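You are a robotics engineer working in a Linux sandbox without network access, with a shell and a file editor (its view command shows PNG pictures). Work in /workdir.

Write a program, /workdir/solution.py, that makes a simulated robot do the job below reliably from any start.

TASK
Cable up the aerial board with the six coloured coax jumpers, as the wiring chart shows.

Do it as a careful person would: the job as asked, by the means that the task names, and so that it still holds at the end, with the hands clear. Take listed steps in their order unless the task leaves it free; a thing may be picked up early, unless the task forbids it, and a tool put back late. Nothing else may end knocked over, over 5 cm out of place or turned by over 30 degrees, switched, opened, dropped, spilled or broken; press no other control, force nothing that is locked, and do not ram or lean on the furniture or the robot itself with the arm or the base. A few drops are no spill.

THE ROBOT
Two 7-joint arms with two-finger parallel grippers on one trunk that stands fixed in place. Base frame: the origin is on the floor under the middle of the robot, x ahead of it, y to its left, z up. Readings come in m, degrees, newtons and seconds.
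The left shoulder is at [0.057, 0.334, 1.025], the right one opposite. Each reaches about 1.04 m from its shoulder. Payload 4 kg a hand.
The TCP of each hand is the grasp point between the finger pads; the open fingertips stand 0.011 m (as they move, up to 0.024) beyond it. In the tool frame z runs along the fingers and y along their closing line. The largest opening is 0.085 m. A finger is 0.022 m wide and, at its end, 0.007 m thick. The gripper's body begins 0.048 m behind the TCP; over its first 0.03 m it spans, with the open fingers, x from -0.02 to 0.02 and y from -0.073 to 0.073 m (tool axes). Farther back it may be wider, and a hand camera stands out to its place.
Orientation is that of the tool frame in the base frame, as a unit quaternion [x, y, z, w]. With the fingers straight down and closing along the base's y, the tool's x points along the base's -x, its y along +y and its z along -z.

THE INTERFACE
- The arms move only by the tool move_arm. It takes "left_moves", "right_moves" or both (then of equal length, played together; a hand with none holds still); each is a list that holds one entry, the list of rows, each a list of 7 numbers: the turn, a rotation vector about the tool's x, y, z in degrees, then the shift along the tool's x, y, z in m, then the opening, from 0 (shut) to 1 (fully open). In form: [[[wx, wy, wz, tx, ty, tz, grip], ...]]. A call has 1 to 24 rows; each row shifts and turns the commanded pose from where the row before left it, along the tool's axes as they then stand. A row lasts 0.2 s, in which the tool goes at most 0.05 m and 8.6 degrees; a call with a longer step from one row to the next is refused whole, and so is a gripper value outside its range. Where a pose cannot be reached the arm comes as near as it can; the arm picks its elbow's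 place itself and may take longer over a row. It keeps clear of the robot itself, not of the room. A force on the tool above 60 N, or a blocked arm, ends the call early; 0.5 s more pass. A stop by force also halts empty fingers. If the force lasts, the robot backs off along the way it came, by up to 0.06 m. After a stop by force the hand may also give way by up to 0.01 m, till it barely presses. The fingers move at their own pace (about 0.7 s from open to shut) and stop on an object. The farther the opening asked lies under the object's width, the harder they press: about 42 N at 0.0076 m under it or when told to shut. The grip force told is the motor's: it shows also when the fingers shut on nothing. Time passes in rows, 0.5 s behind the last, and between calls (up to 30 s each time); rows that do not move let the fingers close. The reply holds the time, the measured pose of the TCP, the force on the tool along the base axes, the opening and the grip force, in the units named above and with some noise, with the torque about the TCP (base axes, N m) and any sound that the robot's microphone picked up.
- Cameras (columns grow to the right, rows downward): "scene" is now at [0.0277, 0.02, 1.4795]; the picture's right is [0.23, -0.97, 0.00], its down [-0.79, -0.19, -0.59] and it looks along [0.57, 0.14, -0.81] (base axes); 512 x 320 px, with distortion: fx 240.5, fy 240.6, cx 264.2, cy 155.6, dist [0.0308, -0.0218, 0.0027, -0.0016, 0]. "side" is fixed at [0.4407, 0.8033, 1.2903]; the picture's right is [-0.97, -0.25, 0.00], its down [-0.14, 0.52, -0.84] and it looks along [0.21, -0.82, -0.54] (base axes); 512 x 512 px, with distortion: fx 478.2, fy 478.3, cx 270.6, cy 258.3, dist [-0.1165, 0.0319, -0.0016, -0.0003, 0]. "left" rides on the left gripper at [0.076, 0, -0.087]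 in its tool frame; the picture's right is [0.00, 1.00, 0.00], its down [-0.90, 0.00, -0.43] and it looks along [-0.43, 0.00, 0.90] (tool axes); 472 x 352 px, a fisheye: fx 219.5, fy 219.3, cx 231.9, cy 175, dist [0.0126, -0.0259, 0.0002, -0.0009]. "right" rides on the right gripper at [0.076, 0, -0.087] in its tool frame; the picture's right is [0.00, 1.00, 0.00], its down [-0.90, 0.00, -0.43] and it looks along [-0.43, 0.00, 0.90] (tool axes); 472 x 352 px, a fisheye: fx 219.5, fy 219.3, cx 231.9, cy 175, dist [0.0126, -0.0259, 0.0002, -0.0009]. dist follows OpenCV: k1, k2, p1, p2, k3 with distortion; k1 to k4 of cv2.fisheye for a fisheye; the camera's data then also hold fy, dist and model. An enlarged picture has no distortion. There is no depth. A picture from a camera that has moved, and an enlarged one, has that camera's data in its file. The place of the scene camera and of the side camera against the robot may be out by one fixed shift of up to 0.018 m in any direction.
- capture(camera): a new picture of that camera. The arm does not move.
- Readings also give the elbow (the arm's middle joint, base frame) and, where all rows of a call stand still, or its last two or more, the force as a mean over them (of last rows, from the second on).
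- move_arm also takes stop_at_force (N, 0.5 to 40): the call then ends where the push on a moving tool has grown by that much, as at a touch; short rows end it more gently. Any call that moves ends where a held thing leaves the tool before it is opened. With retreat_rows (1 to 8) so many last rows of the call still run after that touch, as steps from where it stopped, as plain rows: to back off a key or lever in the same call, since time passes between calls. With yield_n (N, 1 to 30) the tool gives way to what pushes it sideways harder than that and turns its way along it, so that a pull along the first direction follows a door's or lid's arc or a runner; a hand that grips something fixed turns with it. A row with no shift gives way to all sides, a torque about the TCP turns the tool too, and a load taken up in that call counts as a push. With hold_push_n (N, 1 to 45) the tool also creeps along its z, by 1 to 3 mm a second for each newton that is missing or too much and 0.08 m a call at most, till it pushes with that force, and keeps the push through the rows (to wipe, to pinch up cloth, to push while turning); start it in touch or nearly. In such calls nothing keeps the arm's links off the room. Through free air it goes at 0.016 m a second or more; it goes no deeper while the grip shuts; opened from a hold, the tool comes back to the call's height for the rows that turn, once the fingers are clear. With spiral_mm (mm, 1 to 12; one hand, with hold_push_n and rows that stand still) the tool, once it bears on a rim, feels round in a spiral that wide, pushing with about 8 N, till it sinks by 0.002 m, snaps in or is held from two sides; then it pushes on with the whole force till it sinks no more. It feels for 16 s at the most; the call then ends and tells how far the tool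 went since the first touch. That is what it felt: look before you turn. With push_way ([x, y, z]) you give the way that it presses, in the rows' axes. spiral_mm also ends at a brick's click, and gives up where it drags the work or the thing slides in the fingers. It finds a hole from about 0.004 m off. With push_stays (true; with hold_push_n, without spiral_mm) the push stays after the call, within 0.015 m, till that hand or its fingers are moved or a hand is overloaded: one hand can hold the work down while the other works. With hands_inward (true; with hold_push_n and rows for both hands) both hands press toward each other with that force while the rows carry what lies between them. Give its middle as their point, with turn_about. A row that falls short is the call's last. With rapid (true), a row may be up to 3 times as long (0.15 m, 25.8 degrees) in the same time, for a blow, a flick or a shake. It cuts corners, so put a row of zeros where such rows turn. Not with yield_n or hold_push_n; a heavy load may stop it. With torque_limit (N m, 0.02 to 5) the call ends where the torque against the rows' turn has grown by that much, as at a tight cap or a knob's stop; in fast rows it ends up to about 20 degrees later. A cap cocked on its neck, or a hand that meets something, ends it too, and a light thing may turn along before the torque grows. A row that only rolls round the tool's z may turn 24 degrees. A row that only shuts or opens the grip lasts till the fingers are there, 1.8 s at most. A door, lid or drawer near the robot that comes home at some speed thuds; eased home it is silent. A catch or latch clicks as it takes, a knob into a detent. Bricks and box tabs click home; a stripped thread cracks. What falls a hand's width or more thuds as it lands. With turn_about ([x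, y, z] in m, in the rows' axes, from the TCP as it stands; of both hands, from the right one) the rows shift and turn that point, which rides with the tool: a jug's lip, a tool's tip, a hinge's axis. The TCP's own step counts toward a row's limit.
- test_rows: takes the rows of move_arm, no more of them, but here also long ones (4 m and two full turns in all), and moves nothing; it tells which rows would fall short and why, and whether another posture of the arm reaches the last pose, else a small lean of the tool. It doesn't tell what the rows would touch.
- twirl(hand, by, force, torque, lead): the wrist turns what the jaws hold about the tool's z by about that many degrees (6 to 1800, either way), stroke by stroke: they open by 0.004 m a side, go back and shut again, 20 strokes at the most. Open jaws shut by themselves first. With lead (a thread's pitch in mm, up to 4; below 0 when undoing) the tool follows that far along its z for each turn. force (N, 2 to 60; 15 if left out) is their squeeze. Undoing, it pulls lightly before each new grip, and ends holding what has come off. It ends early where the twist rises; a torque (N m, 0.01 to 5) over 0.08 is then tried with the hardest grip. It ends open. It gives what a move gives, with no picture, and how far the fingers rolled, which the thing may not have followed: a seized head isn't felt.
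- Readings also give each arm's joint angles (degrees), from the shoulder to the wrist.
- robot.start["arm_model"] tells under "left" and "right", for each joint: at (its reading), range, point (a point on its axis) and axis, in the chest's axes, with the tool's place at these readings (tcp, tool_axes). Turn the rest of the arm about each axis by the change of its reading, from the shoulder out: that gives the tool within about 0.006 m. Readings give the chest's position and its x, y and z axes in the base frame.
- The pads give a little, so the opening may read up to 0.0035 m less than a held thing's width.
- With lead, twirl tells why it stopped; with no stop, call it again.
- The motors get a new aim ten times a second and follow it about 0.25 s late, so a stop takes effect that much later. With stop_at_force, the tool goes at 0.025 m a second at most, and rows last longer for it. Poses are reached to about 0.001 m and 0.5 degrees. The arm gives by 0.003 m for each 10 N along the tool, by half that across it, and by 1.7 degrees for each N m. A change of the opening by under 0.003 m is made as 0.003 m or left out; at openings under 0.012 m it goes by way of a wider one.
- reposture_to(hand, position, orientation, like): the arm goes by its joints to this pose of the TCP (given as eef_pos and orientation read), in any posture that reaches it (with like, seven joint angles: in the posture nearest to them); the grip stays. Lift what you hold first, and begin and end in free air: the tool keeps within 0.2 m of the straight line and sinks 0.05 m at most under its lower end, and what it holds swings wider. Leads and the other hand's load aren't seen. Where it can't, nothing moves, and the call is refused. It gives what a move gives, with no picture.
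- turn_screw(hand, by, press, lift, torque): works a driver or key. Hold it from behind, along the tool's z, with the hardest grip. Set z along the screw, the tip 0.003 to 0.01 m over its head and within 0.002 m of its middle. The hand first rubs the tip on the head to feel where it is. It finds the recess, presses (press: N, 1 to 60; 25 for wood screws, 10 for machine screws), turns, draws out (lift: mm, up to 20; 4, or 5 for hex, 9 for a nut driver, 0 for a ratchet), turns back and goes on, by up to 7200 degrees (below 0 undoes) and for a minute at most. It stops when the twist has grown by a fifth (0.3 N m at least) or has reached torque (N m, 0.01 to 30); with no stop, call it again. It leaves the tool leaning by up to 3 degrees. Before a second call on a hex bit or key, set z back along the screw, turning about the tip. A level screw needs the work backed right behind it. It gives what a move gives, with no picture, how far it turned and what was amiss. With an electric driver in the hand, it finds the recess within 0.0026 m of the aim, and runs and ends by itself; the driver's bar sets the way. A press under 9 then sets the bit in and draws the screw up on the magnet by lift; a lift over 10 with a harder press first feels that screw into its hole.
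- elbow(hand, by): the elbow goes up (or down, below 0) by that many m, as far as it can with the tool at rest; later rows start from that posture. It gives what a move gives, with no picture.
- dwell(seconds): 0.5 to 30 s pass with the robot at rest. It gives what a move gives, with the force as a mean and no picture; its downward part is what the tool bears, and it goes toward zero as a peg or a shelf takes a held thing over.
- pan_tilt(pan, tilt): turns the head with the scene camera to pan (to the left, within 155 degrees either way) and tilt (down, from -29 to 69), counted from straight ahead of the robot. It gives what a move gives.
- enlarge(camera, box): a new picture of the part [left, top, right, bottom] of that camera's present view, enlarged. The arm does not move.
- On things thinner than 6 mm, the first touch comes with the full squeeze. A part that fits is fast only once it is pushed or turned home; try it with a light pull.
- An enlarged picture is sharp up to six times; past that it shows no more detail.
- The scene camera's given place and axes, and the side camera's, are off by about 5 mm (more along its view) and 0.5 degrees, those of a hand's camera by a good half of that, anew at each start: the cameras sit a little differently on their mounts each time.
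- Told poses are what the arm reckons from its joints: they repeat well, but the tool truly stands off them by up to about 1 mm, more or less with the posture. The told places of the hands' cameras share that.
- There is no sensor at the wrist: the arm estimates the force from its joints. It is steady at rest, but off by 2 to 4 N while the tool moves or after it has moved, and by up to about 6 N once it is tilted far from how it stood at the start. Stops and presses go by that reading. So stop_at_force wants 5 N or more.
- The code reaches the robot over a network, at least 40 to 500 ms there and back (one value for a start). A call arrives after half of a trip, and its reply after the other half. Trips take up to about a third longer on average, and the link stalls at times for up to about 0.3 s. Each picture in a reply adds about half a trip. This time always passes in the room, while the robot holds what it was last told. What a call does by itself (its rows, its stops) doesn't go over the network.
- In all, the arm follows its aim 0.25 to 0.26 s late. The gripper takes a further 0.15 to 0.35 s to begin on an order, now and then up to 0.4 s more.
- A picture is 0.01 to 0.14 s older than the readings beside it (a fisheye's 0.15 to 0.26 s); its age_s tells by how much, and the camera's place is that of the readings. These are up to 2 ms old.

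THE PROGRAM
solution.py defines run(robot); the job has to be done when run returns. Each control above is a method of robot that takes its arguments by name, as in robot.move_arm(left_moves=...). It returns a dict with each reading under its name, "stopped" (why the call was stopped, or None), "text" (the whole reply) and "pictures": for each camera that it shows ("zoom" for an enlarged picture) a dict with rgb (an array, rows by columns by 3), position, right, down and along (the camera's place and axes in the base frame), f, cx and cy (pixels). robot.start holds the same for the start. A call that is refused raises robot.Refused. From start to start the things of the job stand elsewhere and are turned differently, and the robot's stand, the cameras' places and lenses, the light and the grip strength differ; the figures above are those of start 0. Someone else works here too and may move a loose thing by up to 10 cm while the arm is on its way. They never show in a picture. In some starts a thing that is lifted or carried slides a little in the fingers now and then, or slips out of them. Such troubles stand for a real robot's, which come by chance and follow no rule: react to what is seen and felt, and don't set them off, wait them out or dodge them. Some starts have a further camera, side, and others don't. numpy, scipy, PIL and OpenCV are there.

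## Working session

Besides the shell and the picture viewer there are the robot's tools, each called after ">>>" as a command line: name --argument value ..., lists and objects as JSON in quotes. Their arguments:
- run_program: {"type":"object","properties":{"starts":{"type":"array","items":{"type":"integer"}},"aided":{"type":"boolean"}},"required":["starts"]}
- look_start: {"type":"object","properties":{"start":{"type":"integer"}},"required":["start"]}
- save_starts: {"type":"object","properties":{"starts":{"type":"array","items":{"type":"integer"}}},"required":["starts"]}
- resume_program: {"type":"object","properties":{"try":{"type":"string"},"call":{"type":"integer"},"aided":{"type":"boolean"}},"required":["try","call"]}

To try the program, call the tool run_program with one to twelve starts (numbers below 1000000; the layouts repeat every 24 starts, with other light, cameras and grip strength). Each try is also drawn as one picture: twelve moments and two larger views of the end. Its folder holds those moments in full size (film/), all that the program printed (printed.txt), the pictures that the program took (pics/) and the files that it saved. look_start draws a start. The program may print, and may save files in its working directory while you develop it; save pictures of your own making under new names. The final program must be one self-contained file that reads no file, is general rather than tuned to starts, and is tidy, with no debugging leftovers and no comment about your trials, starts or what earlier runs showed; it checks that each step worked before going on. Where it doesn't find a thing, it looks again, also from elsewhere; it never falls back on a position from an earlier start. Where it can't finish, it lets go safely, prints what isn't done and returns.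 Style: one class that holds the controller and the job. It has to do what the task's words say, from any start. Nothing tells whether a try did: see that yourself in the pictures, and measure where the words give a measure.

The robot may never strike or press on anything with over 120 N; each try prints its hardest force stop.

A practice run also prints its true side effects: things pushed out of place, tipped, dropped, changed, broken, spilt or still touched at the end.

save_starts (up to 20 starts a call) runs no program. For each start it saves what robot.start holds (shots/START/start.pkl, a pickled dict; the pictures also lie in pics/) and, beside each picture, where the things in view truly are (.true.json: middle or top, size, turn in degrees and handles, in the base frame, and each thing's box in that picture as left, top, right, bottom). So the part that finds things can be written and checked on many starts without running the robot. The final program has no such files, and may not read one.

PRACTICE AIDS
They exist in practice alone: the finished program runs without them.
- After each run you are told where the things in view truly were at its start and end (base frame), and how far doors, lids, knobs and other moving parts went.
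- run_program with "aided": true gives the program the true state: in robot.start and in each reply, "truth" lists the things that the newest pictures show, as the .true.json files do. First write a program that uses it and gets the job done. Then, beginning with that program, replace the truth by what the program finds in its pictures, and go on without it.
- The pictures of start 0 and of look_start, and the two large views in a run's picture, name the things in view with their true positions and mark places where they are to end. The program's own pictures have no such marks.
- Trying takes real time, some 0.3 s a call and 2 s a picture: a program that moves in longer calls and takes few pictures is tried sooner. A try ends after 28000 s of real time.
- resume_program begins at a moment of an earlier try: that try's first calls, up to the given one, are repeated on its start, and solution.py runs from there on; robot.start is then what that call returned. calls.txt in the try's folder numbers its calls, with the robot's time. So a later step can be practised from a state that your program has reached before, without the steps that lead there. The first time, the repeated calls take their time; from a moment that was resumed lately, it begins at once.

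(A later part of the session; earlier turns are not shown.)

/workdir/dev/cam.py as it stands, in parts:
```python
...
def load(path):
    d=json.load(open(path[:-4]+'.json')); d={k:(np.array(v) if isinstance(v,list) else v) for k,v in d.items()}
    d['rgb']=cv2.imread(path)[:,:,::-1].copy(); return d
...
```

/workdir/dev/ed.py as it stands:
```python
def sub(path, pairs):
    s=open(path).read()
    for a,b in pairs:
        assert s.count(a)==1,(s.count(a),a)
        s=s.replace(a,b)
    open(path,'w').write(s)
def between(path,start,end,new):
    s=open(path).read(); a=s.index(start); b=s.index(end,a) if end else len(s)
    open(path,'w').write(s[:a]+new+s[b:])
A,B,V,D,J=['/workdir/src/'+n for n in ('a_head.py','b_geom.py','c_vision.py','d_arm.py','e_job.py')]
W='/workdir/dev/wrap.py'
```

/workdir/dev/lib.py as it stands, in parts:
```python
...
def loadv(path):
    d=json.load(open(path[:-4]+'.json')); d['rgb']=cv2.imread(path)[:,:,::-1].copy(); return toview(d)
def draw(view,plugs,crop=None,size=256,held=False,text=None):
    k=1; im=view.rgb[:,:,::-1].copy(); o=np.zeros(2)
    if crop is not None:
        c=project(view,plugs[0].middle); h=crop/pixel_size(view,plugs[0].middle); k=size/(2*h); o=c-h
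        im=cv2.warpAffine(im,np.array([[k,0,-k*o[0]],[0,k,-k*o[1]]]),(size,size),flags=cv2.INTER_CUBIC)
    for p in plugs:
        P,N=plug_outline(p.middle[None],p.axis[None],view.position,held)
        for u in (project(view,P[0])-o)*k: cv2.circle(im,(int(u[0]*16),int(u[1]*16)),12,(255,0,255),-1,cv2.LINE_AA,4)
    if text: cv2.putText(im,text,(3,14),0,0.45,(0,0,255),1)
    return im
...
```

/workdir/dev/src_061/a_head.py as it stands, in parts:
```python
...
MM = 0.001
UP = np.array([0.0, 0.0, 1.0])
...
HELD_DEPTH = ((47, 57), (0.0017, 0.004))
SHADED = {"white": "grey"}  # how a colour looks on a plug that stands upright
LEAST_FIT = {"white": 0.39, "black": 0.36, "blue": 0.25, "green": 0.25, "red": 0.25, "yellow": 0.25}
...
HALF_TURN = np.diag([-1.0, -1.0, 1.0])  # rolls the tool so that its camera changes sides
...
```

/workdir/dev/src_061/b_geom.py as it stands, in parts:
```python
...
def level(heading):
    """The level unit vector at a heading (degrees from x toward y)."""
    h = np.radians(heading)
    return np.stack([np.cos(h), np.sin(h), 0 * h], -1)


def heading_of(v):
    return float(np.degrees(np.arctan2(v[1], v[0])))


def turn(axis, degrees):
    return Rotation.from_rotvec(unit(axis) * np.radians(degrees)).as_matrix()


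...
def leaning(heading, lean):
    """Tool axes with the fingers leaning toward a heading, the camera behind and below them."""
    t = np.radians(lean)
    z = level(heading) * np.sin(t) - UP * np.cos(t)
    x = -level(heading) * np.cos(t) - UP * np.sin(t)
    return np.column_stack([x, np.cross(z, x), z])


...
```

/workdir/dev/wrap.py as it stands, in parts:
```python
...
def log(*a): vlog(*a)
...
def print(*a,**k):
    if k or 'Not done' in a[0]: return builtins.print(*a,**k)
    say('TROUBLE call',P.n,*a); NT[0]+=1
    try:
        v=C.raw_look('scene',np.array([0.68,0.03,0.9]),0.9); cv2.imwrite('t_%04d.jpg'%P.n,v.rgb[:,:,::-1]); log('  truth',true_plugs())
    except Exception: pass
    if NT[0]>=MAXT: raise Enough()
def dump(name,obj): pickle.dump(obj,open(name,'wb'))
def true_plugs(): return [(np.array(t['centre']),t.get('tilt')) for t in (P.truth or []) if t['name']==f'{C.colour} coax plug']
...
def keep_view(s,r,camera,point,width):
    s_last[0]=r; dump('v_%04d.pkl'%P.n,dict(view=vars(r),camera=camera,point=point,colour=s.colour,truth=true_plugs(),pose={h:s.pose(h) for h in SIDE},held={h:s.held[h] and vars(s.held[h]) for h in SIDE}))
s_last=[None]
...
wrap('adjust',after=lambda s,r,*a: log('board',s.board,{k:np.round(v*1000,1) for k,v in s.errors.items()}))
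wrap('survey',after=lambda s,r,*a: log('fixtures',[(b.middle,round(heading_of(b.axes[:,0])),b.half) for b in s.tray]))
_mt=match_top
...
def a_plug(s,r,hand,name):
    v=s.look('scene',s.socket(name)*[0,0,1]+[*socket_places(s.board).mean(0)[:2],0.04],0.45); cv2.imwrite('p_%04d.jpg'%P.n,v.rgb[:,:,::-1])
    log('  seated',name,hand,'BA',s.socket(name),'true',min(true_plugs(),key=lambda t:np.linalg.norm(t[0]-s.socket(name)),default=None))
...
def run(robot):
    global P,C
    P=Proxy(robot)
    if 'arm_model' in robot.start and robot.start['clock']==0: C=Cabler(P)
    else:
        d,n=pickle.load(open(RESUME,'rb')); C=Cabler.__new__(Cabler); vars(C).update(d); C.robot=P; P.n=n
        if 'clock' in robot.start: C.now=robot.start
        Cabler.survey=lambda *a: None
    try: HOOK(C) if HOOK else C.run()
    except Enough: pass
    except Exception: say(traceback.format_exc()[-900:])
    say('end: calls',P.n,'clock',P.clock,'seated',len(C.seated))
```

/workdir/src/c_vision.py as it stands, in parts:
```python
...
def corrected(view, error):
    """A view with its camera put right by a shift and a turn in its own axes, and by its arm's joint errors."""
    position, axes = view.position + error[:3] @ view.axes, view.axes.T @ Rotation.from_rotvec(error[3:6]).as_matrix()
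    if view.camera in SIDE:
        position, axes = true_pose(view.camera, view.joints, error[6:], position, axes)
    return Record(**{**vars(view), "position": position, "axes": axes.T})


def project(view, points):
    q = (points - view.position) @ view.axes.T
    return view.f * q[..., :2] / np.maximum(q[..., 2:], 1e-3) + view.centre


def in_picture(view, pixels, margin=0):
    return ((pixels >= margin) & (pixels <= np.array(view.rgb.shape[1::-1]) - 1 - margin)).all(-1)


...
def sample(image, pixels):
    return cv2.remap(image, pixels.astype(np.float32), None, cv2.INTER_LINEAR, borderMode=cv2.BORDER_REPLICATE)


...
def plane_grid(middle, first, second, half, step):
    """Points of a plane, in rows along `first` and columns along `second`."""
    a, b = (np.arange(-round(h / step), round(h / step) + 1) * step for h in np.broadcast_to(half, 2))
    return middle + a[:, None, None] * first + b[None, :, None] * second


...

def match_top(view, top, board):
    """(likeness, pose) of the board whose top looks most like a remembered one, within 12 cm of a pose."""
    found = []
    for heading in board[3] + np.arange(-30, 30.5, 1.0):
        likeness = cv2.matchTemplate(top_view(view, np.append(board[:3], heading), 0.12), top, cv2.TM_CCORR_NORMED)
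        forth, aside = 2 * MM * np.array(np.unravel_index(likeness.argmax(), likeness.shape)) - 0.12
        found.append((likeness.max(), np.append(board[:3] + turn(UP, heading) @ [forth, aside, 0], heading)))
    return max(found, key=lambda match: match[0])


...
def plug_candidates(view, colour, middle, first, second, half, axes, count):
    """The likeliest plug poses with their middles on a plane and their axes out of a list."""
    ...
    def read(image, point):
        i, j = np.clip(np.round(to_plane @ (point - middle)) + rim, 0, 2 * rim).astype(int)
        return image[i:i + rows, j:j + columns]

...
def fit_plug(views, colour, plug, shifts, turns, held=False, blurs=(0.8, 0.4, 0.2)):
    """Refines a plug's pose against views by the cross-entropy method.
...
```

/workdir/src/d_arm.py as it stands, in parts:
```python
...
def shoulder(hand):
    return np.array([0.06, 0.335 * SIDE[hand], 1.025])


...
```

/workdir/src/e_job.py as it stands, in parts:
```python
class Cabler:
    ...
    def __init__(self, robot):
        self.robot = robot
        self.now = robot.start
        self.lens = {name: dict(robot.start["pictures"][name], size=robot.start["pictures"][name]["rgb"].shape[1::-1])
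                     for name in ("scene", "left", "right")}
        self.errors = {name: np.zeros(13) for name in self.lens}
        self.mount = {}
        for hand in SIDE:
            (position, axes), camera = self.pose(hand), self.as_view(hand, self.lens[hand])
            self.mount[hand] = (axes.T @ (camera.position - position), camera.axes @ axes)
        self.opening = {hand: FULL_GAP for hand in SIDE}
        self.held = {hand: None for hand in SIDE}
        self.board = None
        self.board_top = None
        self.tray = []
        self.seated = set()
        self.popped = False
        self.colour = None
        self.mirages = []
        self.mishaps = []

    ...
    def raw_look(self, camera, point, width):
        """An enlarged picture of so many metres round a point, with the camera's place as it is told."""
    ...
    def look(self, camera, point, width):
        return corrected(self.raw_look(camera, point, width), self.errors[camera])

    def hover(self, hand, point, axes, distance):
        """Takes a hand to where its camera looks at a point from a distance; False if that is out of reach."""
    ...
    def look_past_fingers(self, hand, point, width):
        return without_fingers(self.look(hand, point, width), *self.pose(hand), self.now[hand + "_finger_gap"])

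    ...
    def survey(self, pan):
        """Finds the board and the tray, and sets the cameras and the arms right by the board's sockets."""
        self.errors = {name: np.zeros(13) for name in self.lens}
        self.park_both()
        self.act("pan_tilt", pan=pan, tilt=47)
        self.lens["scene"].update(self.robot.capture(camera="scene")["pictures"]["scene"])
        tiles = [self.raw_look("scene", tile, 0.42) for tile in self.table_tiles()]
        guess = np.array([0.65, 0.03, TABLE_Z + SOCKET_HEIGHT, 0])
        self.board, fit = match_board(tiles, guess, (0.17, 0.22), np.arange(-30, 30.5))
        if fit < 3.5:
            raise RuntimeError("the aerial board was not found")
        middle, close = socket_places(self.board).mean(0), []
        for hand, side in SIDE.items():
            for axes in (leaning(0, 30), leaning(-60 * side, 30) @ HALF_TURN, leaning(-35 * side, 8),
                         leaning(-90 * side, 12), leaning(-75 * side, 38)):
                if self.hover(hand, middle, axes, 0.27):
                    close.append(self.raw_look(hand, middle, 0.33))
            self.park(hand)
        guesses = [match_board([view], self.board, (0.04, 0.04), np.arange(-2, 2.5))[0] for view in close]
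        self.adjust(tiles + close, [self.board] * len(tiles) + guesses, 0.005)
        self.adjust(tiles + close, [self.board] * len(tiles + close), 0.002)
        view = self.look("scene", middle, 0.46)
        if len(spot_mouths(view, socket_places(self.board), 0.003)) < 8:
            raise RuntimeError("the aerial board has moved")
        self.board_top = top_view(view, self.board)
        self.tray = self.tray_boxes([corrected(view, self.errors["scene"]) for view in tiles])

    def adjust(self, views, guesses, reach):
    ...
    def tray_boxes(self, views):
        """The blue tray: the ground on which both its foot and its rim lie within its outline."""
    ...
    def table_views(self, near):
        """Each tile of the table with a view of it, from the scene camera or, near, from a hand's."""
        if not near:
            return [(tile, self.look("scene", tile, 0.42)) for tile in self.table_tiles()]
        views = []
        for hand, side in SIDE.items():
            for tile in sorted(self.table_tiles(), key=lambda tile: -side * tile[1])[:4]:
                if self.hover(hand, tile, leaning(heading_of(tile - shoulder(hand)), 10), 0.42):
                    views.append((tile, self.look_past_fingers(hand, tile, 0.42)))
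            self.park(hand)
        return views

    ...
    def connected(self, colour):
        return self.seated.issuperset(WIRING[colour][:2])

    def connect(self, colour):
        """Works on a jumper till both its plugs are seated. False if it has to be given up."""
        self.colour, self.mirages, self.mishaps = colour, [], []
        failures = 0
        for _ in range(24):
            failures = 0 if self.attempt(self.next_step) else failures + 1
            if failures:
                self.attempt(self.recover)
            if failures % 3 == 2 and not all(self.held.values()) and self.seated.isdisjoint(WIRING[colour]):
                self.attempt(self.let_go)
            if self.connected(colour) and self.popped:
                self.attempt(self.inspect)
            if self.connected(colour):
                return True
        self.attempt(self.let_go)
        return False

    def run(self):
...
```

```bash
cd /workdir; python - <<'E'
exec(open('/workdir/dev/ed.py').read())
sub(A,[('''SHADED = {"white"''','''FLATS_GREY = np.array([156, 162, 169])  # the colour of that module's top in neutral light
SHADED = {"white"''')])
sub(V,[('''def match_top(view, top, board):''','''def colour_gains(views, board):
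    """The factors on red, green and blue that take a camera's cast out, judged by the top of the FLATS module."""
    middle = board[:3] + turn(UP, board[3]) @ [98, -110, -8] * MM
    grid = plane_grid(middle, level(board[3]), level(board[3] + 90), (0.028, 0.055), 2 * MM)
    colours = [sample(view.rgb, project(view, grid))[in_picture(view, project(view, grid))] for view in views]
    return np.float32(FLATS_GREY / np.median(np.concatenate(colours), 0))


def match_top(view, top, board):''')])
sub(J,[('''        self.mount = {}
''','''        self.gains = {name: np.ones(3, np.float32) for name in self.lens}
        self.mount = {}
'''),
('''        return corrected(self.raw_look(camera, point, width), self.errors[camera])
''','''        view = corrected(self.raw_look(camera, point, width), self.errors[camera])
        view.rgb = view.rgb * self.gains[camera]
        return view
'''),
('''        view = self.look("scene", middle, 0.46)
''','''        for camera, error in self.errors.items():
            views = [corrected(view, error) for view in tiles + close if view.camera == camera]
            self.gains[camera] = colour_gains(views, self.board)
        view = self.look("scene", middle, 0.46)
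'''),
('''        self.tray = self.tray_boxes([corrected(view, self.errors["scene"]) for view in tiles])
''','''        self.tray = self.tray_boxes([view for _, view in self.table_views(near=False)])
'''),
('''                if self.hover(hand, tile, leaning(heading_of(tile - shoulder(hand)), 10), 0.42):
                    views.append((tile, self.look_past_fingers(hand, tile, 0.42)))
''','''                heading = heading_of(tile - shoulder(hand))
                if self.hover(hand, tile - 0.1 * level(heading), leaning(heading, 35) @ HALF_TURN, 0.4):
                    views.append((tile, self.look_past_fingers(hand, tile, 0.42)))
'''),
('''            if self.connected(colour):
                return True
''','''            if self.connected(colour):
                return True
            if failures == 7:
                break
''')])
sub(W,[("im=view.rgb[:,:,::-1].copy()","im=u8(view.rgb)[:,:,::-1].copy()"),
("def dump(name,obj)","def u8(a): return np.clip(a,0,255).astype(np.uint8)\ndef dump(name,obj)"),
("dict(view=vars(r),","dict(view=dict(vars(r),rgb=u8(r.rgb)),"),
("cv2.imwrite('p_%04d.jpg'%P.n,v.rgb[:,:,::-1])","cv2.imwrite('p_%04d.jpg'%P.n,u8(v.rgb)[:,:,::-1])"),
("log('fixtures',","log('gains',s.gains,'fixtures',"),
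("C.robot=P; P.n=n","C.robot=P; P.n=n; vars(C).setdefault('gains',{k:np.ones(3,np.float32) for k in C.lens})")])
E
cat > dev/t_wb.py <<'E'
exec(open('/workdir/dev/lib.py').read())
import multiprocessing as mp
cv2.setNumThreads(1)
def one(d):
    out=[]; gain=None
    for s in sorted(glob.glob(d+'/s_*.pkl')):
        st,n=pickle.load(open(s,'rb'))
        if any(st['held'].values()): continue
        fs=[f for f in sorted(glob.glob(d+'/v_*.pkl')) if int(f[-8:-4])>n][:7]; Ds=[pickle.load(open(f,'rb')) for f in fs]
        if gain is None: gain=colour_gains([Record(**Ds[0]['view'])],st['board'])
        col=st['colour']
        if col not in ('white','black','blue','yellow'): continue
        T=[t[0] for D in Ds for t in D['truth']]
        if not T: continue
        r=[]
        for g in (1,gain):
            P=[]
            for D in Ds[1:]:
                v=Record(**D['view']); v.rgb=v.rgb*g; m=np.append(D['point'][:2],0.747)
                for q in plug_candidates(v,col,m,level(0),level(90),(0.17,0.2),level(np.arange(0.,360,10)),3):
                    if q.score>0.2: P.append(fit_plug([v],col,q,2*MM*level(np.array([0,90])),0.1*UP,blurs=(0.8,0.4)))
            dist=[min(np.linalg.norm(p.middle-t) for t in T) for p in P]
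            r+=[max([p.score for p,e in zip(P,dist) if e<0.007],default=0),max([p.score for p,e in zip(P,dist) if e>0.02],default=0)]
        out.append((col,*r))
    return out,gain
ds=sorted(glob.glob('/workdir/runs/047_start*')+glob.glob('/workdir/runs/052_start*'))
with mp.Pool(6) as p: R=p.map(one,ds)
print(np.percentile([g for _,g in R],[0,50,100],axis=0))
for col in ('white','black','blue','yellow'):
    a=np.array([x[1:] for o,_ in R for x in o if x[0]==col]); print(col,len(a),'true',np.percentile(a[:,0],[0,10,50]),'->',np.percentile(a[:,2],[0,10,50]),'false',np.percentile(a[:,1],[50,90,100]),'->',np.percentile(a[:,3],[50,90,100]))
b=np.array([0.6025,0.115,0.791,-2.3]); P='/workdir/runs/061_start118/pics/%d_zoom.png'; g=colour_gains([loadv(P%184)],b); v=loadv(P%190); v.rgb=v.rgb*g
print(g,[round(fit_plug([v],'white',q,2*MM*level(np.array([0,90])),0.1*UP,blurs=(0.8,0.4)).score,2) for q in plug_candidates(v,'white',np.array([0.86,-0.095,0.747]),level(0),level(90),0.06,level(np.arange(0.,360,10)),3)])
E
nproc; OMP_NUM_THREADS=1 OPENBLAS_NUM_THREADS=1 timeout 560 python dev/t_wb.py
```

```text
2
[[0.857 0.866 0.849]
 [0.966 0.976 0.994]
 [1.147 1.149 1.207]]
white 22 true [0.    0.427 0.522] -> [0.    0.425 0.521] false [0.358 0.385 0.395] -> [0.358 0.395 0.402]
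black 22 true [0.429 0.54  0.616] -> [0.478 0.55  0.617] false [0.263 0.308 0.314] -> [0.263 0.295 0.312]
blue 23 true [0.    0.147 0.458] -> [0.    0.146 0.477] false [0.18  0.197 0.199] -> [0.179 0.198 0.2  ]
yellow 23 true [0.339 0.366 0.426] -> [0.333 0.367 0.427] false [0.163 0.194 0.195] -> [0.178 0.194 0.201]
[0.94  1.149 1.341] [0.46, 0.44, 0.34]
```

```bash
cd /workdir; ls; ls src dev; wc -l src/*; cat dev/build.sh
```

```text
__pycache__
dev
pics
runs
shots
solution.py
src
start0
v
dev:
L
ba.py
ba0.pkl
base.py
build.sh
cam.py
ed.py
h1.py
h2.py
h3.py
hk_carry.py
hk_drop.py
hk_film.py
hk_front.py
hk_insp.py
hk_kink.py
hk_one.py
hk_show.py
hook1.py
kin.py
lib.py
mont.py
src_027
src_030
src_033
src_035
src_047
src_054
src_061
t1.py
t2.py
t3.py
t4.py
t5.py
t6.py
t7.py
t8.py
t_blue.py
t_cast.py
t_cast2.py
t_empty.py
t_fit.py
t_hang.py
t_held.py
t_held2.py
t_kin.py
t_ly.py
t_moved.py
t_probe.py
t_prof.py
t_push.py
t_scene.py
t_seat.py
t_survey2.py
t_survey3.py
t_survey4.py
t_tilt.py
t_twist.py
t_wb.py
t_yaw.py
var1.py
wrap.py

src:
a_head.py
b_geom.py
c_vision.py
d_arm.py
e_job.py
   68 src/a_head.py
   45 src/b_geom.py
  370 src/c_vision.py
  168 src/d_arm.py
  829 src/e_job.py
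 1480 total
#!/bin/bash
# usage: build.sh [final | resume-state-file]
cd /workdir
cat src/[a-e]_*.py > solution.py
if [ "$1" != final ]; then
  cat dev/wrap.py >> solution.py
  echo "RESUME='/workdir/$1'; HOOK=None" >> solution.py
  [ -n "$2" ] && cat "$2" >> solution.py
fi
python -m py_compile solution.py && wc -l solution.py
```

```bash
cd /workdir; cat src/a_head.py src/b_geom.py
```

```text
"""Cables up the aerial board with the six coloured coax jumpers.

A jumper is picked off the table by one plug and passed from hand to hand in the air, until each
hand holds one plug upright in a firm grip. Then the plugs are pressed into their sockets.
"""
import itertools
from types import SimpleNamespace as Record

import cv2
import numpy as np
from scipy.optimize import least_squares
from scipy.spatial.transform import Rotation

MM = 0.001
UP = np.array([0.0, 0.0, 1.0])
SIDE = {"left": 1, "right": -1}
OTHER = {"left": "right", "right": "left"}

TABLE_Z = 0.740
SOCKET_HEIGHT = 0.0507
# Socket mouths in the board's frame (mm; x to the back, y to the left).
SOCKETS = {
    "FEED AERIAL": (79, 134), "AMPLIFIER IN": (79, 62), "AMPLIFIER OUT": (79, 2),
    "FLATS 1": (79, -66), "FLATS 2": (79, -110), "FLATS 3": (79, -154),
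    "FILTER IN": (0, 134), "FILTER OUT": (0, 82), "SPLITTER IN": (0, 0),
    "SPLITTER A": (0, -54), "SPLITTER B": (0, -100), "SPLITTER C": (0, -146),
}
# The wiring chart: back socket, front socket, and the hand that plugs the back one. The order runs
# from left to right, so that this hand always has a free side to lean over.
WIRING = {
    "black": ("FEED AERIAL", "FILTER IN", "left"),
    "white": ("AMPLIFIER IN", "FILTER OUT", "right"),
    "yellow": ("AMPLIFIER OUT", "SPLITTER IN", "right"),
    "blue": ("FLATS 1", "SPLITTER B", "right"),
    "green": ("FLATS 2", "SPLITTER C", "right"),
    "red": ("FLATS 3", "SPLITTER A", "right"),
}

# A plug along its axis, from its middle toward the tip (mm).
PIN_END, COLLAR_END, BODY_END, BODY_START, SLEEVE_START = 22.0, 13.0, 6.5, -13.2, -23.3
PIN_R, BODY_R, SLEEVE_R, SLEEVE_END_R = 4.6, 6.88, 4.3, 2.9
PLUG_WIDTH, CABLE_WIDTH = 2 * BODY_R * MM, 0.005
ARC_POINTS = 36  # so many points of a plug's outline lie on its cross edges
SEATED = 12.3 * MM  # a seated plug's middle stands so far over the socket's mouth
# How far the aim is lowered in each stage of a press, and how near its seat the plug must then be for the next.
PRESS_STAGES = ((0.0125, 0.009), (0.005, 0.0077), (0.011, 0.006), (0.004, 0.005), (0.004, 0.0))
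# Between the fingers, a plug seems to point so many degrees more toward the camera than it does. It also seems
# nearer, by an amount (m) that goes with its angle to the fingers.
HELD_SLANT = 4.5
HELD_DEPTH = ((47, 57), (0.0017, 0.004))
FLATS_GREY = np.array([156, 162, 169])  # the colour of that module's top in neutral light
SHADED = {"white": "grey"}  # how a colour looks on a plug that stands upright
LEAST_FIT = {"white": 0.39, "black": 0.36, "blue": 0.25, "green": 0.25, "red": 0.25, "yellow": 0.25}

UPPER_ARM, FOREARM, HAND = 0.4208, 0.3144, 0.3095
FULL_GAP = 0.085
WIDE_GAP = 0.06
NARROW_GAP = 0.03
PAD_END = 0.0245  # the fingertips stand so far beyond the TCP when they are shut on a plug
# The grip for plugging, in the tool frame: the plug lies across the pads' corner at 45 degrees.
GRIP_MIDDLE = np.array([0.0045, 0.0, 0.02])
GRIP_AXIS = np.array([1.0, 0.0, 1.0]) / np.sqrt(2)
HALF_TURN = np.diag([-1.0, -1.0, 1.0])  # rolls the tool so that its camera changes sides

GENTLE = 7.0  # a pull of so many newtons neither draws a plug nor shifts the board
STATION = np.array([0.63, 0.0, 0.98])  # where a plug hangs when it is handed over
ALOFT_Z = 1.0  # an empty hand clears everything on the board at this height
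CARRY_Z = 1.18  # and a hanging jumper at this one


# ---------------------------------------------------------------- geometry

def unit(v):
    v = np.asarray(v, float)
    return v / (np.linalg.norm(v, axis=-1, keepdims=True) + 1e-12)


def level(heading):
    """The level unit vector at a heading (degrees from x toward y)."""
    h = np.radians(heading)
    return np.stack([np.cos(h), np.sin(h), 0 * h], -1)


def heading_of(v):
    return float(np.degrees(np.arctan2(v[1], v[0])))


def turn(axis, degrees):
    return Rotation.from_rotvec(unit(axis) * np.radians(degrees)).as_matrix()


def angle(a, b):
    return float(np.degrees(np.arccos(np.clip(unit(a) @ unit(b), -1, 1))))


def across(v):
    """Two unit vectors square to v and to each other."""
    a = unit(np.cross(v, UP if abs(unit(v)[2]) < 0.9 else [1.0, 0, 0]))
    return a, np.cross(unit(v), a)


def leaning(heading, lean):
    """Tool axes with the fingers leaning toward a heading, the camera behind and below them."""
    t = np.radians(lean)
    z = level(heading) * np.sin(t) - UP * np.cos(t)
    x = -level(heading) * np.cos(t) - UP * np.sin(t)
    return np.column_stack([x, np.cross(z, x), z])


def socket_places(board):
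    """The twelve mouths for a board at (x, y, z, heading)."""
    flat = np.column_stack([list(SOCKETS.values()), np.zeros(len(SOCKETS))]) * MM
    return board[:3] + flat @ turn(UP, board[3]).T
```

```bash
cd /workdir; cat src/c_vision.py
```

```text
# ---------------------------------------------------------------- pictures

def corrected(view, error):
    """A view with its camera put right by a shift and a turn in its own axes, and by its arm's joint errors."""
    position, axes = view.position + error[:3] @ view.axes, view.axes.T @ Rotation.from_rotvec(error[3:6]).as_matrix()
    if view.camera in SIDE:
        position, axes = true_pose(view.camera, view.joints, error[6:], position, axes)
    return Record(**{**vars(view), "position": position, "axes": axes.T})


def project(view, points):
    q = (points - view.position) @ view.axes.T
    return view.f * q[..., :2] / np.maximum(q[..., 2:], 1e-3) + view.centre


def in_picture(view, pixels, margin=0):
    return ((pixels >= margin) & (pixels <= np.array(view.rgb.shape[1::-1]) - 1 - margin)).all(-1)


def pixel_size(view, point):
    return float((point - view.position) @ view.axes[2]) / view.f


def sample(image, pixels):
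    return cv2.remap(image, pixels.astype(np.float32), None, cv2.INTER_LINEAR, borderMode=cv2.BORDER_REPLICATE)


def smooth(image, sigma):
    return cv2.GaussianBlur(image, (0, 0), max(sigma, 0.3))


def plane_grid(middle, first, second, half, step):
    """Points of a plane, in rows along `first` and columns along `second`."""
    a, b = (np.arange(-round(h / step), round(h / step) + 1) * step for h in np.broadcast_to(half, 2))
    return middle + a[:, None, None] * first + b[None, :, None] * second


def shifted(image, rows, columns):
    """The image read at an offset, zero beyond its edge."""
    shift = np.float32([[1, 0, -round(columns)], [0, 1, -round(rows)]])
    return cv2.warpAffine(image, shift, image.shape[1::-1], flags=cv2.INTER_NEAREST)


# ---------------------------------------------------------------- sockets

def mouth_response(view, middle, half, step):
    """How much each point of a level grid looks like the dark mouth of a socket."""
    grid = plane_grid(middle, level(0), level(90), half, step)
    pixels = project(view, grid)
    width = max(0.6 * MM, 1.2 * step)
    n = int((4.8 * MM + 3 * width) / step)
    r = np.hypot(*np.mgrid[-n:n + 1, -n:n + 1]) * step - 4.8 * MM
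    ring = r * np.exp(-0.5 * (r / width) ** 2)
    ring /= np.where(ring > 0, ring[ring > 0].sum(), -ring[ring < 0].sum())
    gray = smooth(view.rgb.mean(2, dtype=np.float32), 0.4 * step / pixel_size(view, middle))
    response = cv2.filter2D(np.log(sample(gray, pixels) + 20), -1, ring)
    return grid, response * in_picture(view, pixels, 6 * MM / pixel_size(view, middle)).astype(np.float32)


def match_board(views, guess, half, headings):
    """The board pose near a guess whose socket pattern fits the views best, and how well."""
    step = 1 * MM
    maps = [mouth_response(v, guess[:3], np.add(half, 0.18), step) for v in views]
    response = np.clip(np.max([m for _, m in maps], 0), 0, 0.6)
    response = smooth(cv2.dilate(response, np.ones((5, 5))), 1.5)
    grid = maps[0][0]
    near = (np.abs(grid - guess[:3])[..., :2] <= half).all(-1)
    best = (0.0, guess)
    for heading in guess[3] + np.asarray(headings):
        offsets = socket_places(np.array([0, 0, 0, heading]))[:, :2] / step
        fit = sum(shifted(response, *o) for o in offsets) * near
        at = np.unravel_index(fit.argmax(), fit.shape)
        if fit[at] > best[0]:
            best = (float(fit[at]), np.append(grid[at], heading))
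    return best[1], best[0]


def spot_mouths(view, places, reach, least=0.2):
    """{index: pixel} for each socket mouth that shows within reach of its expected place."""
    step, found = 0.2 * MM, {}
    for index, place in enumerate(places):
        if not in_picture(view, project(view, place)):
            continue
        grid, response = mouth_response(view, place, reach + 7 * MM, step)
        grid, response = grid[35:-35, 35:-35], response[35:-35, 35:-35]
        at = np.unravel_index(response.argmax(), response.shape)
        if response[at] > least and 0 < min(at) and max(at) < len(response) - 1:
            found[index] = project(view, grid[at])
    return found


def top_view(view, board, margin=0.0):
    """The modules' tops as a view shows them, set square to a board's pose, with the shading taken out."""
    middle = socket_places(board).mean(0) - 8 * MM * UP
    grid = plane_grid(middle, level(board[3]), level(board[3] + 90), np.add((0.1, 0.18), margin), 2 * MM)
    pixels = project(view, grid)
    gray = np.log(sample(smooth(view.rgb.mean(2, dtype=np.float32), MM / pixel_size(view, middle)), pixels) + 20)
    return np.tanh(4 * (gray - smooth(gray, 4))) * in_picture(view, pixels).astype(np.float32)


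def colour_gains(views, board):
    """The factors on red, green and blue that take a camera's cast out, judged by the top of the FLATS module."""
    middle = board[:3] + turn(UP, board[3]) @ [98, -110, -8] * MM
    grid = plane_grid(middle, level(board[3]), level(board[3] + 90), (0.028, 0.055), 2 * MM)
    colours = [sample(view.rgb, project(view, grid))[in_picture(view, project(view, grid))] for view in views]
    return np.float32(FLATS_GREY / np.median(np.concatenate(colours), 0))


def match_top(view, top, board):
    """(likeness, pose) of the board whose top looks most like a remembered one, within 12 cm of a pose."""
    found = []
    for heading in board[3] + np.arange(-30, 30.5, 1.0):
        likeness = cv2.matchTemplate(top_view(view, np.append(board[:3], heading), 0.12), top, cv2.TM_CCORR_NORMED)
        forth, aside = 2 * MM * np.array(np.unravel_index(likeness.argmax(), likeness.shape)) - 0.12
        found.append((likeness.max(), np.append(board[:3] + turn(UP, heading) @ [forth, aside, 0], heading)))
    return max(found, key=lambda match: match[0])


# ---------------------------------------------------------------- plugs

def plug_outline(middle, axis, eye, held=False):
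    """Edges of plugs (n, 3) as seen from eye: points (n, k, 3) and their normals across the sight line.

    Between the fingers (held) the flanks of the thick part are left out.
    """
    sight = unit(middle - eye)
    side = unit(np.cross(axis, sight))
    front = np.cross(axis, side)
    away = (axis * sight).sum(-1, keepdims=True)
    open_ = np.maximum(np.sqrt(1 - np.minimum(away ** 2, 1)), 0.3)
    onward = np.cross(sight, side)
    axis, side, front, onward = (v[:, None] for v in (axis, side, front, onward))
    points, normals = [], []

    def flanks(s, radius):
        for sign in (1, -1):
            point = (s + 0 * away)[..., None] * axis + sign * (radius + 0 * s + 0 * away)[..., None] * side
            points.append(point)
            normals.append(sign * side + 0 * point)

    def arc(s, radius, degrees, end=0, rounding=0.0):
        """The near half of a ring or, at an end face (+1 tip, -1 tail), the half that is outline."""
        phi = np.radians(degrees)[None, :, None]
        half = np.where(end * away < 0, -1, 1)[..., None]
        normal = unit((end or 1) * np.cos(phi) * onward + np.abs(away)[..., None] * np.sin(phi) * side)
        ring = half * np.cos(phi) * front + np.sin(phi) * side
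        points.append((s - end * rounding) * axis + (radius - rounding) * ring + rounding * normal)
        normals.append(normal)

    def clear_of_body(start, stop, radius, count):
        hidden = np.sqrt(BODY_R ** 2 - radius ** 2) * np.abs(away) / open_ + 0.8
        first = np.minimum(hidden / abs(stop - start), 0.8)
        return start + (stop - start) * (first + (1 - first) * np.linspace(0, 1, count))

    flanks(clear_of_body(COLLAR_END, PIN_END - 1.2, PIN_R, 5), PIN_R)
    s = clear_of_body(BODY_START, SLEEVE_START + 0.8, SLEEVE_R, 5)
    flanks(s, np.interp(s, [SLEEVE_START, BODY_START], [SLEEVE_END_R, SLEEVE_R]))
    if not held:
        flanks(np.linspace(BODY_START + 1.5, COLLAR_END - 1.2, 12), BODY_R)
    arc(PIN_END, PIN_R, np.linspace(-55, 55, 7), 1, 1.0)
    arc(COLLAR_END, BODY_R, np.array([-66, -54, 54, 66]), 1, 0.5)
    arc(BODY_END, BODY_R, np.linspace(-60, 60, 9))
    arc(BODY_START, BODY_R, np.array([-68, -58, -48, 48, 58, 68]), -1, 1.0)
    arc(BODY_START + 1.2, BODY_R, np.linspace(-45, 45, 5))
    arc(SLEEVE_START, SLEEVE_END_R, np.linspace(-70, 70, 5))
    return middle[:, None] + np.concatenate(points, 1) * MM, np.concatenate(normals, 1)


def plug_skin(middle, axis, eye):
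    """Points (n, k, 3) on the near side of the coloured part of plugs, and of the metal part."""
    side = unit(np.cross(axis, middle - eye))
    front = np.cross(axis, side)

    def spots(rings):
        s, r, phi = np.array([(s, r, p) for s, r, degrees in rings for p in np.radians(degrees)]).T[..., None]
        return middle[:, None] + MM * (s * axis[:, None] + r * (np.cos(phi) * front[:, None]
                                                                + np.sin(phi) * side[:, None]))
    body = [(s, BODY_R, (-60, -20, 20, 60)) for s in (-9.5, -7, -4.5, -2, 0.5, 3)]
    return spots(body), spots([(10, BODY_R, (-25, 0, 25)), (19, PIN_R, (-25, 0, 25))])


def colour_maps(rgb, colour):
    """Per pixel, from 0 to 1: how like the jumper's colour it is, and how like bare metal."""
    r, g, b = np.log(rgb.astype(np.float32) + 12).transpose(2, 0, 1)
    bright = np.maximum(np.maximum(r, g), b)
    grey = np.clip((0.5 - (bright - np.minimum(np.minimum(r, g), b))) / 0.25, 0, 1)
    like = {
        "red": (r - np.maximum(g, b) - 0.35) / 0.3,
        "green": np.minimum(g - r - 0.15, g - b - 0.05) / 0.2,
        "blue": np.minimum(b - r - 0.3, b - g - 0.1) / 0.2,
        "yellow": np.minimum(g - b - 0.4, np.minimum(0.6 - (r - g), r - g + 0.2)) / 0.25,
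        "grey": grey,
        "black": np.minimum(grey, (4.7 - bright) / 0.4),
        "white": np.minimum(grey, (bright - 4.3) / 0.4),
    }[colour]
    return np.clip(like, 0, 1), grey


def contrast(step):
    """Saturates the size of a step in log colour."""
    return step / (step + 0.2)


def plug_fit(edges, rough, coloured, metal):
    """One figure from a plug's samples: flanks and cross edges both show, the body is plain and coloured."""
    flanks, arcs, rough, coloured, metal = (
        sum(x) / len(x) for x in (edges[:-ARC_POINTS], edges[-ARC_POINTS:], rough, coloured, metal))
    return (np.sqrt(np.maximum(flanks * arcs, 0)) - 0.6 * rough + 0.1 * metal) * (0.3 + 0.7 * coloured)


def agreement(scores):
    """One rating from those of several views: a poor one counts for more than a good one."""
    return 1 / np.mean(1 / np.maximum(scores, 0.01), 0)


def plug_scorer(view, colour, near, blur, held=False):
    """A function that rates plug poses (n, 3), (n, 3) against a view, blurred by so many metres."""
    blur = max(blur, 0.6 * pixel_size(view, near))
    soft = smooth(view.rgb.astype(np.float32), 0.8 * blur / pixel_size(view, near))
    logs = np.log(soft + 25)
    coloured, metal = colour_maps(soft, colour)

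    def step(pixels, by):
        return np.linalg.norm(sample(logs, pixels + by) - sample(logs, pixels - by), axis=-1)

    def edges(points, normals):
        pixels = project(view, points)
        out = project(view, points + blur * normals) - pixels
        return contrast(np.maximum(step(pixels, out) - step(pixels, out[..., ::-1] * [1, -1]), 0))

    def end_on(middle, axis):
        """From behind, a plug is a coloured disc."""
        ring = level(np.arange(0, 360, 15))[:, :2] @ across(near - view.position)
        ends = np.where(axis @ ring.T > 0, COLLAR_END, BODY_START)[..., None] * axis[:, None]
        face = project(view, middle[:, None] + MM * (BODY_START * axis[:, None] + 0.75 * BODY_R * ring))
        return edges(middle[:, None] + MM * (ends + BODY_R * ring), ring).mean(1) * sample(coloured, face).mean(1)

    def score(middle, axis):
        body, tip = (project(view, p) for p in plug_skin(middle, axis, view.position))
        rough = contrast(step((body[:, 4:] + body[:, :-4]) / 2, (body[:, 4:] - body[:, :-4]) / 2))
        fit = plug_fit(edges(*plug_outline(middle, axis, view.position, held)).T, rough.T,
                       sample(coloured, body).T, sample(metal, tip).T)
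        behind = np.clip((axis @ unit(near - view.position) - 0.94) / 0.04, 0, 1)
        return np.maximum(fit, 0.7 * behind * end_on(middle, axis)) if behind.any() else fit
    return score


def plug_candidates(view, colour, middle, first, second, half, axes, count):
    """The likeliest plug poses with their middles on a plane and their axes out of a list."""
    step, rim = 1 * MM, 36
    grid = plane_grid(middle, first, second, np.add(half, rim * step), step)
    pixels = project(view, grid)
    soft = sample(smooth(view.rgb.astype(np.float32), 0.7 * step / pixel_size(view, middle)), pixels)
    coloured, metal = colour_maps(soft, colour)
    slopes = [cv2.Sobel(np.log(soft + 25), -1, dx, dy, scale=0.25) for dx, dy in ((0, 1), (1, 0))]
    steps = np.array([np.linalg.norm(np.cos(t) * slopes[0] + np.sin(t) * slopes[1], axis=-1)
                      for t in np.arange(8) * np.pi / 8], np.float32) * in_picture(view, pixels)
    edges = contrast(np.maximum(steps - np.roll(steps, 4, 0), 0))
    wide = [(cv2.dilate(e, np.ones((3, 3))) + e) / 2 for e in edges]
    to_plane = np.linalg.inv(np.column_stack([first, second, unit(middle - view.position)]))[:2] / step
    rows, columns = (n - 2 * rim for n in grid.shape[:2])

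    def read(image, point):
        i, j = np.clip(np.round(to_plane @ (point - middle)) + rim, 0, 2 * rim).astype(int)
        return image[i:i + rows, j:j + columns]

    middles = np.tile(middle, (len(axes), 1))
    scores = []
    for points, normals, body, tip in zip(*plug_outline(middles, axes, view.position),
                                          *plug_skin(middles, axes, view.position)):
        along = np.cross(normals, middle - view.position) @ to_plane.T
        kinds = np.round(np.arctan2(-along[:, 0], along[:, 1]) * 8 / np.pi).astype(int) % 8
        scores.append(plug_fit([read(wide[k], p) for k, p in zip(kinds, points)],
                               [read(edges[(kinds[0] + 4) % 8], p) for p in body],
                               [read(coloured, p) for p in body], [read(metal, p) for p in tip]))
    scores, found = np.array(scores), []
    for _ in range(count):
        k, i, j = np.unravel_index(scores.argmax(), scores.shape)
        found.append(Record(middle=grid[i + rim, j + rim], axis=axes[k], score=float(scores[k, i, j])))
        scores[axes @ axes[k] > 0.5, max(i - 6, 0):i + 7, max(j - 6, 0):j + 7] = -1
    return found


def fit_plug(views, colour, plug, shifts, turns, held=False, blurs=(0.8, 0.4, 0.2)):
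    """Refines a plug's pose against views by the cross-entropy method.

    shifts (m) and turns (rad) are the vectors along which the pose is uncertain, one spread long.
    """
    shifts, turns = np.reshape(shifts, (-1, 3)), np.reshape(turns, (-1, 3))
    size = len(shifts) + len(turns)
    noise = np.random.default_rng(0).standard_normal((4, 240, size))

    def pose(x):
        shift, spin = x[:, :len(shifts)] @ shifts, x[:, len(shifts):] @ turns
        return plug.middle + shift, unit(plug.axis + np.cross(spin, plug.axis))

    mean, spread = np.zeros(size), np.eye(size)
    for blur in blurs:
        scorers = [plug_scorer(v, colour, plug.middle, blur * MM, held) for v in views]
        for draws in noise:
            x = mean + draws @ np.linalg.cholesky(spread).T
            scores = sum(s(*pose(x)) for s in scorers) / len(views)
            best = x[np.argsort(0.002 * (x ** 2).sum(1) - scores)[:30]]
            spread = 0.75 * (best - mean).T @ (best - mean) / len(best) + 0.25 * spread + 1e-9 * np.eye(size)
            mean = best.mean(0)
    middle, axis = pose(mean[None])
    scores = [plug_scorer(v, colour, plug.middle, 0.5 * MM, held)(middle, axis)[0] for v in views]
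    return Record(middle=middle[0], axis=axis[0], score=float(agreement(scores)))


def find_hanging(views, colour, expected, half):
    """The likeliest plug that hangs round a point. Each view makes guesses, and all views judge them."""
    colour = SHADED.get(colour, colour)
    slants = np.tan(np.radians(list(itertools.product(np.arange(-40, 41, 8), [-25, 0, 25]))))
    slides = np.array(list(itertools.product(np.arange(-half, half, 1.5 * MM), np.linspace(-0.4, 0.4, 7))))
    scorers = [plug_scorer(view, colour, expected, 1.2 * MM) for view in views]
    plugs = []
    for view, count in zip(views, (4, 2)):
        sight = unit(expected - view.position)
        first, second = across(sight)
        axes = unit(slants @ [first, np.cross(first, UP)] - UP)
        guesses = [guess for depth in np.linspace(-0.6, 0.6, 1 + int(half / 0.025)) * half for guess in
                   plug_candidates(view, colour, expected + depth * sight, first, second, half, axes, 6)]
        for guess in guesses:
            guess.middle = view.position + unit(guess.middle - view.position) * np.linalg.norm(expected - view.position)
        guesses = distinct(guesses, 0.004)[:8]
        for guess in guesses:
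            ray = unit(guess.middle - view.position)
            middles, axes = guess.middle + slides[:, :1] * ray, unit(guess.axis + slides[:, 1:] * ray)
            scores = agreement([rate(middles, axes) for rate in scorers]) - np.linalg.norm(middles - expected, axis=1)
            guess.middle, guess.axis = middles[scores.argmax()], axes[scores.argmax()]
            guess.score += scores.max()
        for guess in distinct(guesses, 0.003)[:count]:
            turns = 0.1 * np.array(across(guess.axis))
            plugs.append(fit_plug(views, colour, guess, 1.5 * MM * np.eye(3), turns, blurs=(0.8, 0.5)))
    return max(plugs, key=lambda plug: plug.score - np.linalg.norm(plug.middle - expected))


def follow_plug(view, colour, plug):
    """A hanging plug's pose, brought up to date across the line of sight."""
    sight = unit(plug.middle - view.position)
    return fit_plug([view], SHADED.get(colour, colour), plug, 3 * MM * np.array(across(sight)), 0.05 * sight,
                    blurs=(1.2, 0.6))


def shows_empty(view, colour, mouth):
    """Whether a socket's mouth shows plainly, and no plug of a colour shows on it."""
    plug = Record(middle=mouth + SEATED * UP, axis=-UP)
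    return bool(spot_mouths(view, [mouth], 0.004, 0.48)) and follow_plug(view, colour, plug).score < 0.15


def fit_held(view, colour, plug, axes):
    """Refines the pose of a plug that lies between the fingers of a tool with these axes."""
    x, y, z = axes.T
    plug = fit_plug([view], SHADED.get(colour, colour), plug, [3 * MM * x, 0.4 * MM * y, 3 * MM * z],
                    [0.1 * y, 0.01 * np.cross(y, plug.axis)], True, (1.2, 0.6, 0.3, 0.15))
    plug.axis = turn(y, -HELD_SLANT) @ plug.axis
    plug.middle += np.interp(angle(plug.axis, z), *HELD_DEPTH) * unit(plug.middle - view.position)
    return plug


def distinct(plugs, apart=0.012):
    """Plugs, the clearest first, without those that repeat a clearer one."""
    kept = []
    for plug in sorted(plugs, key=lambda p: -p.score):
        if all(np.linalg.norm(plug.middle - other.middle) > apart for other in kept):
            kept.append(plug)
    return kept
```

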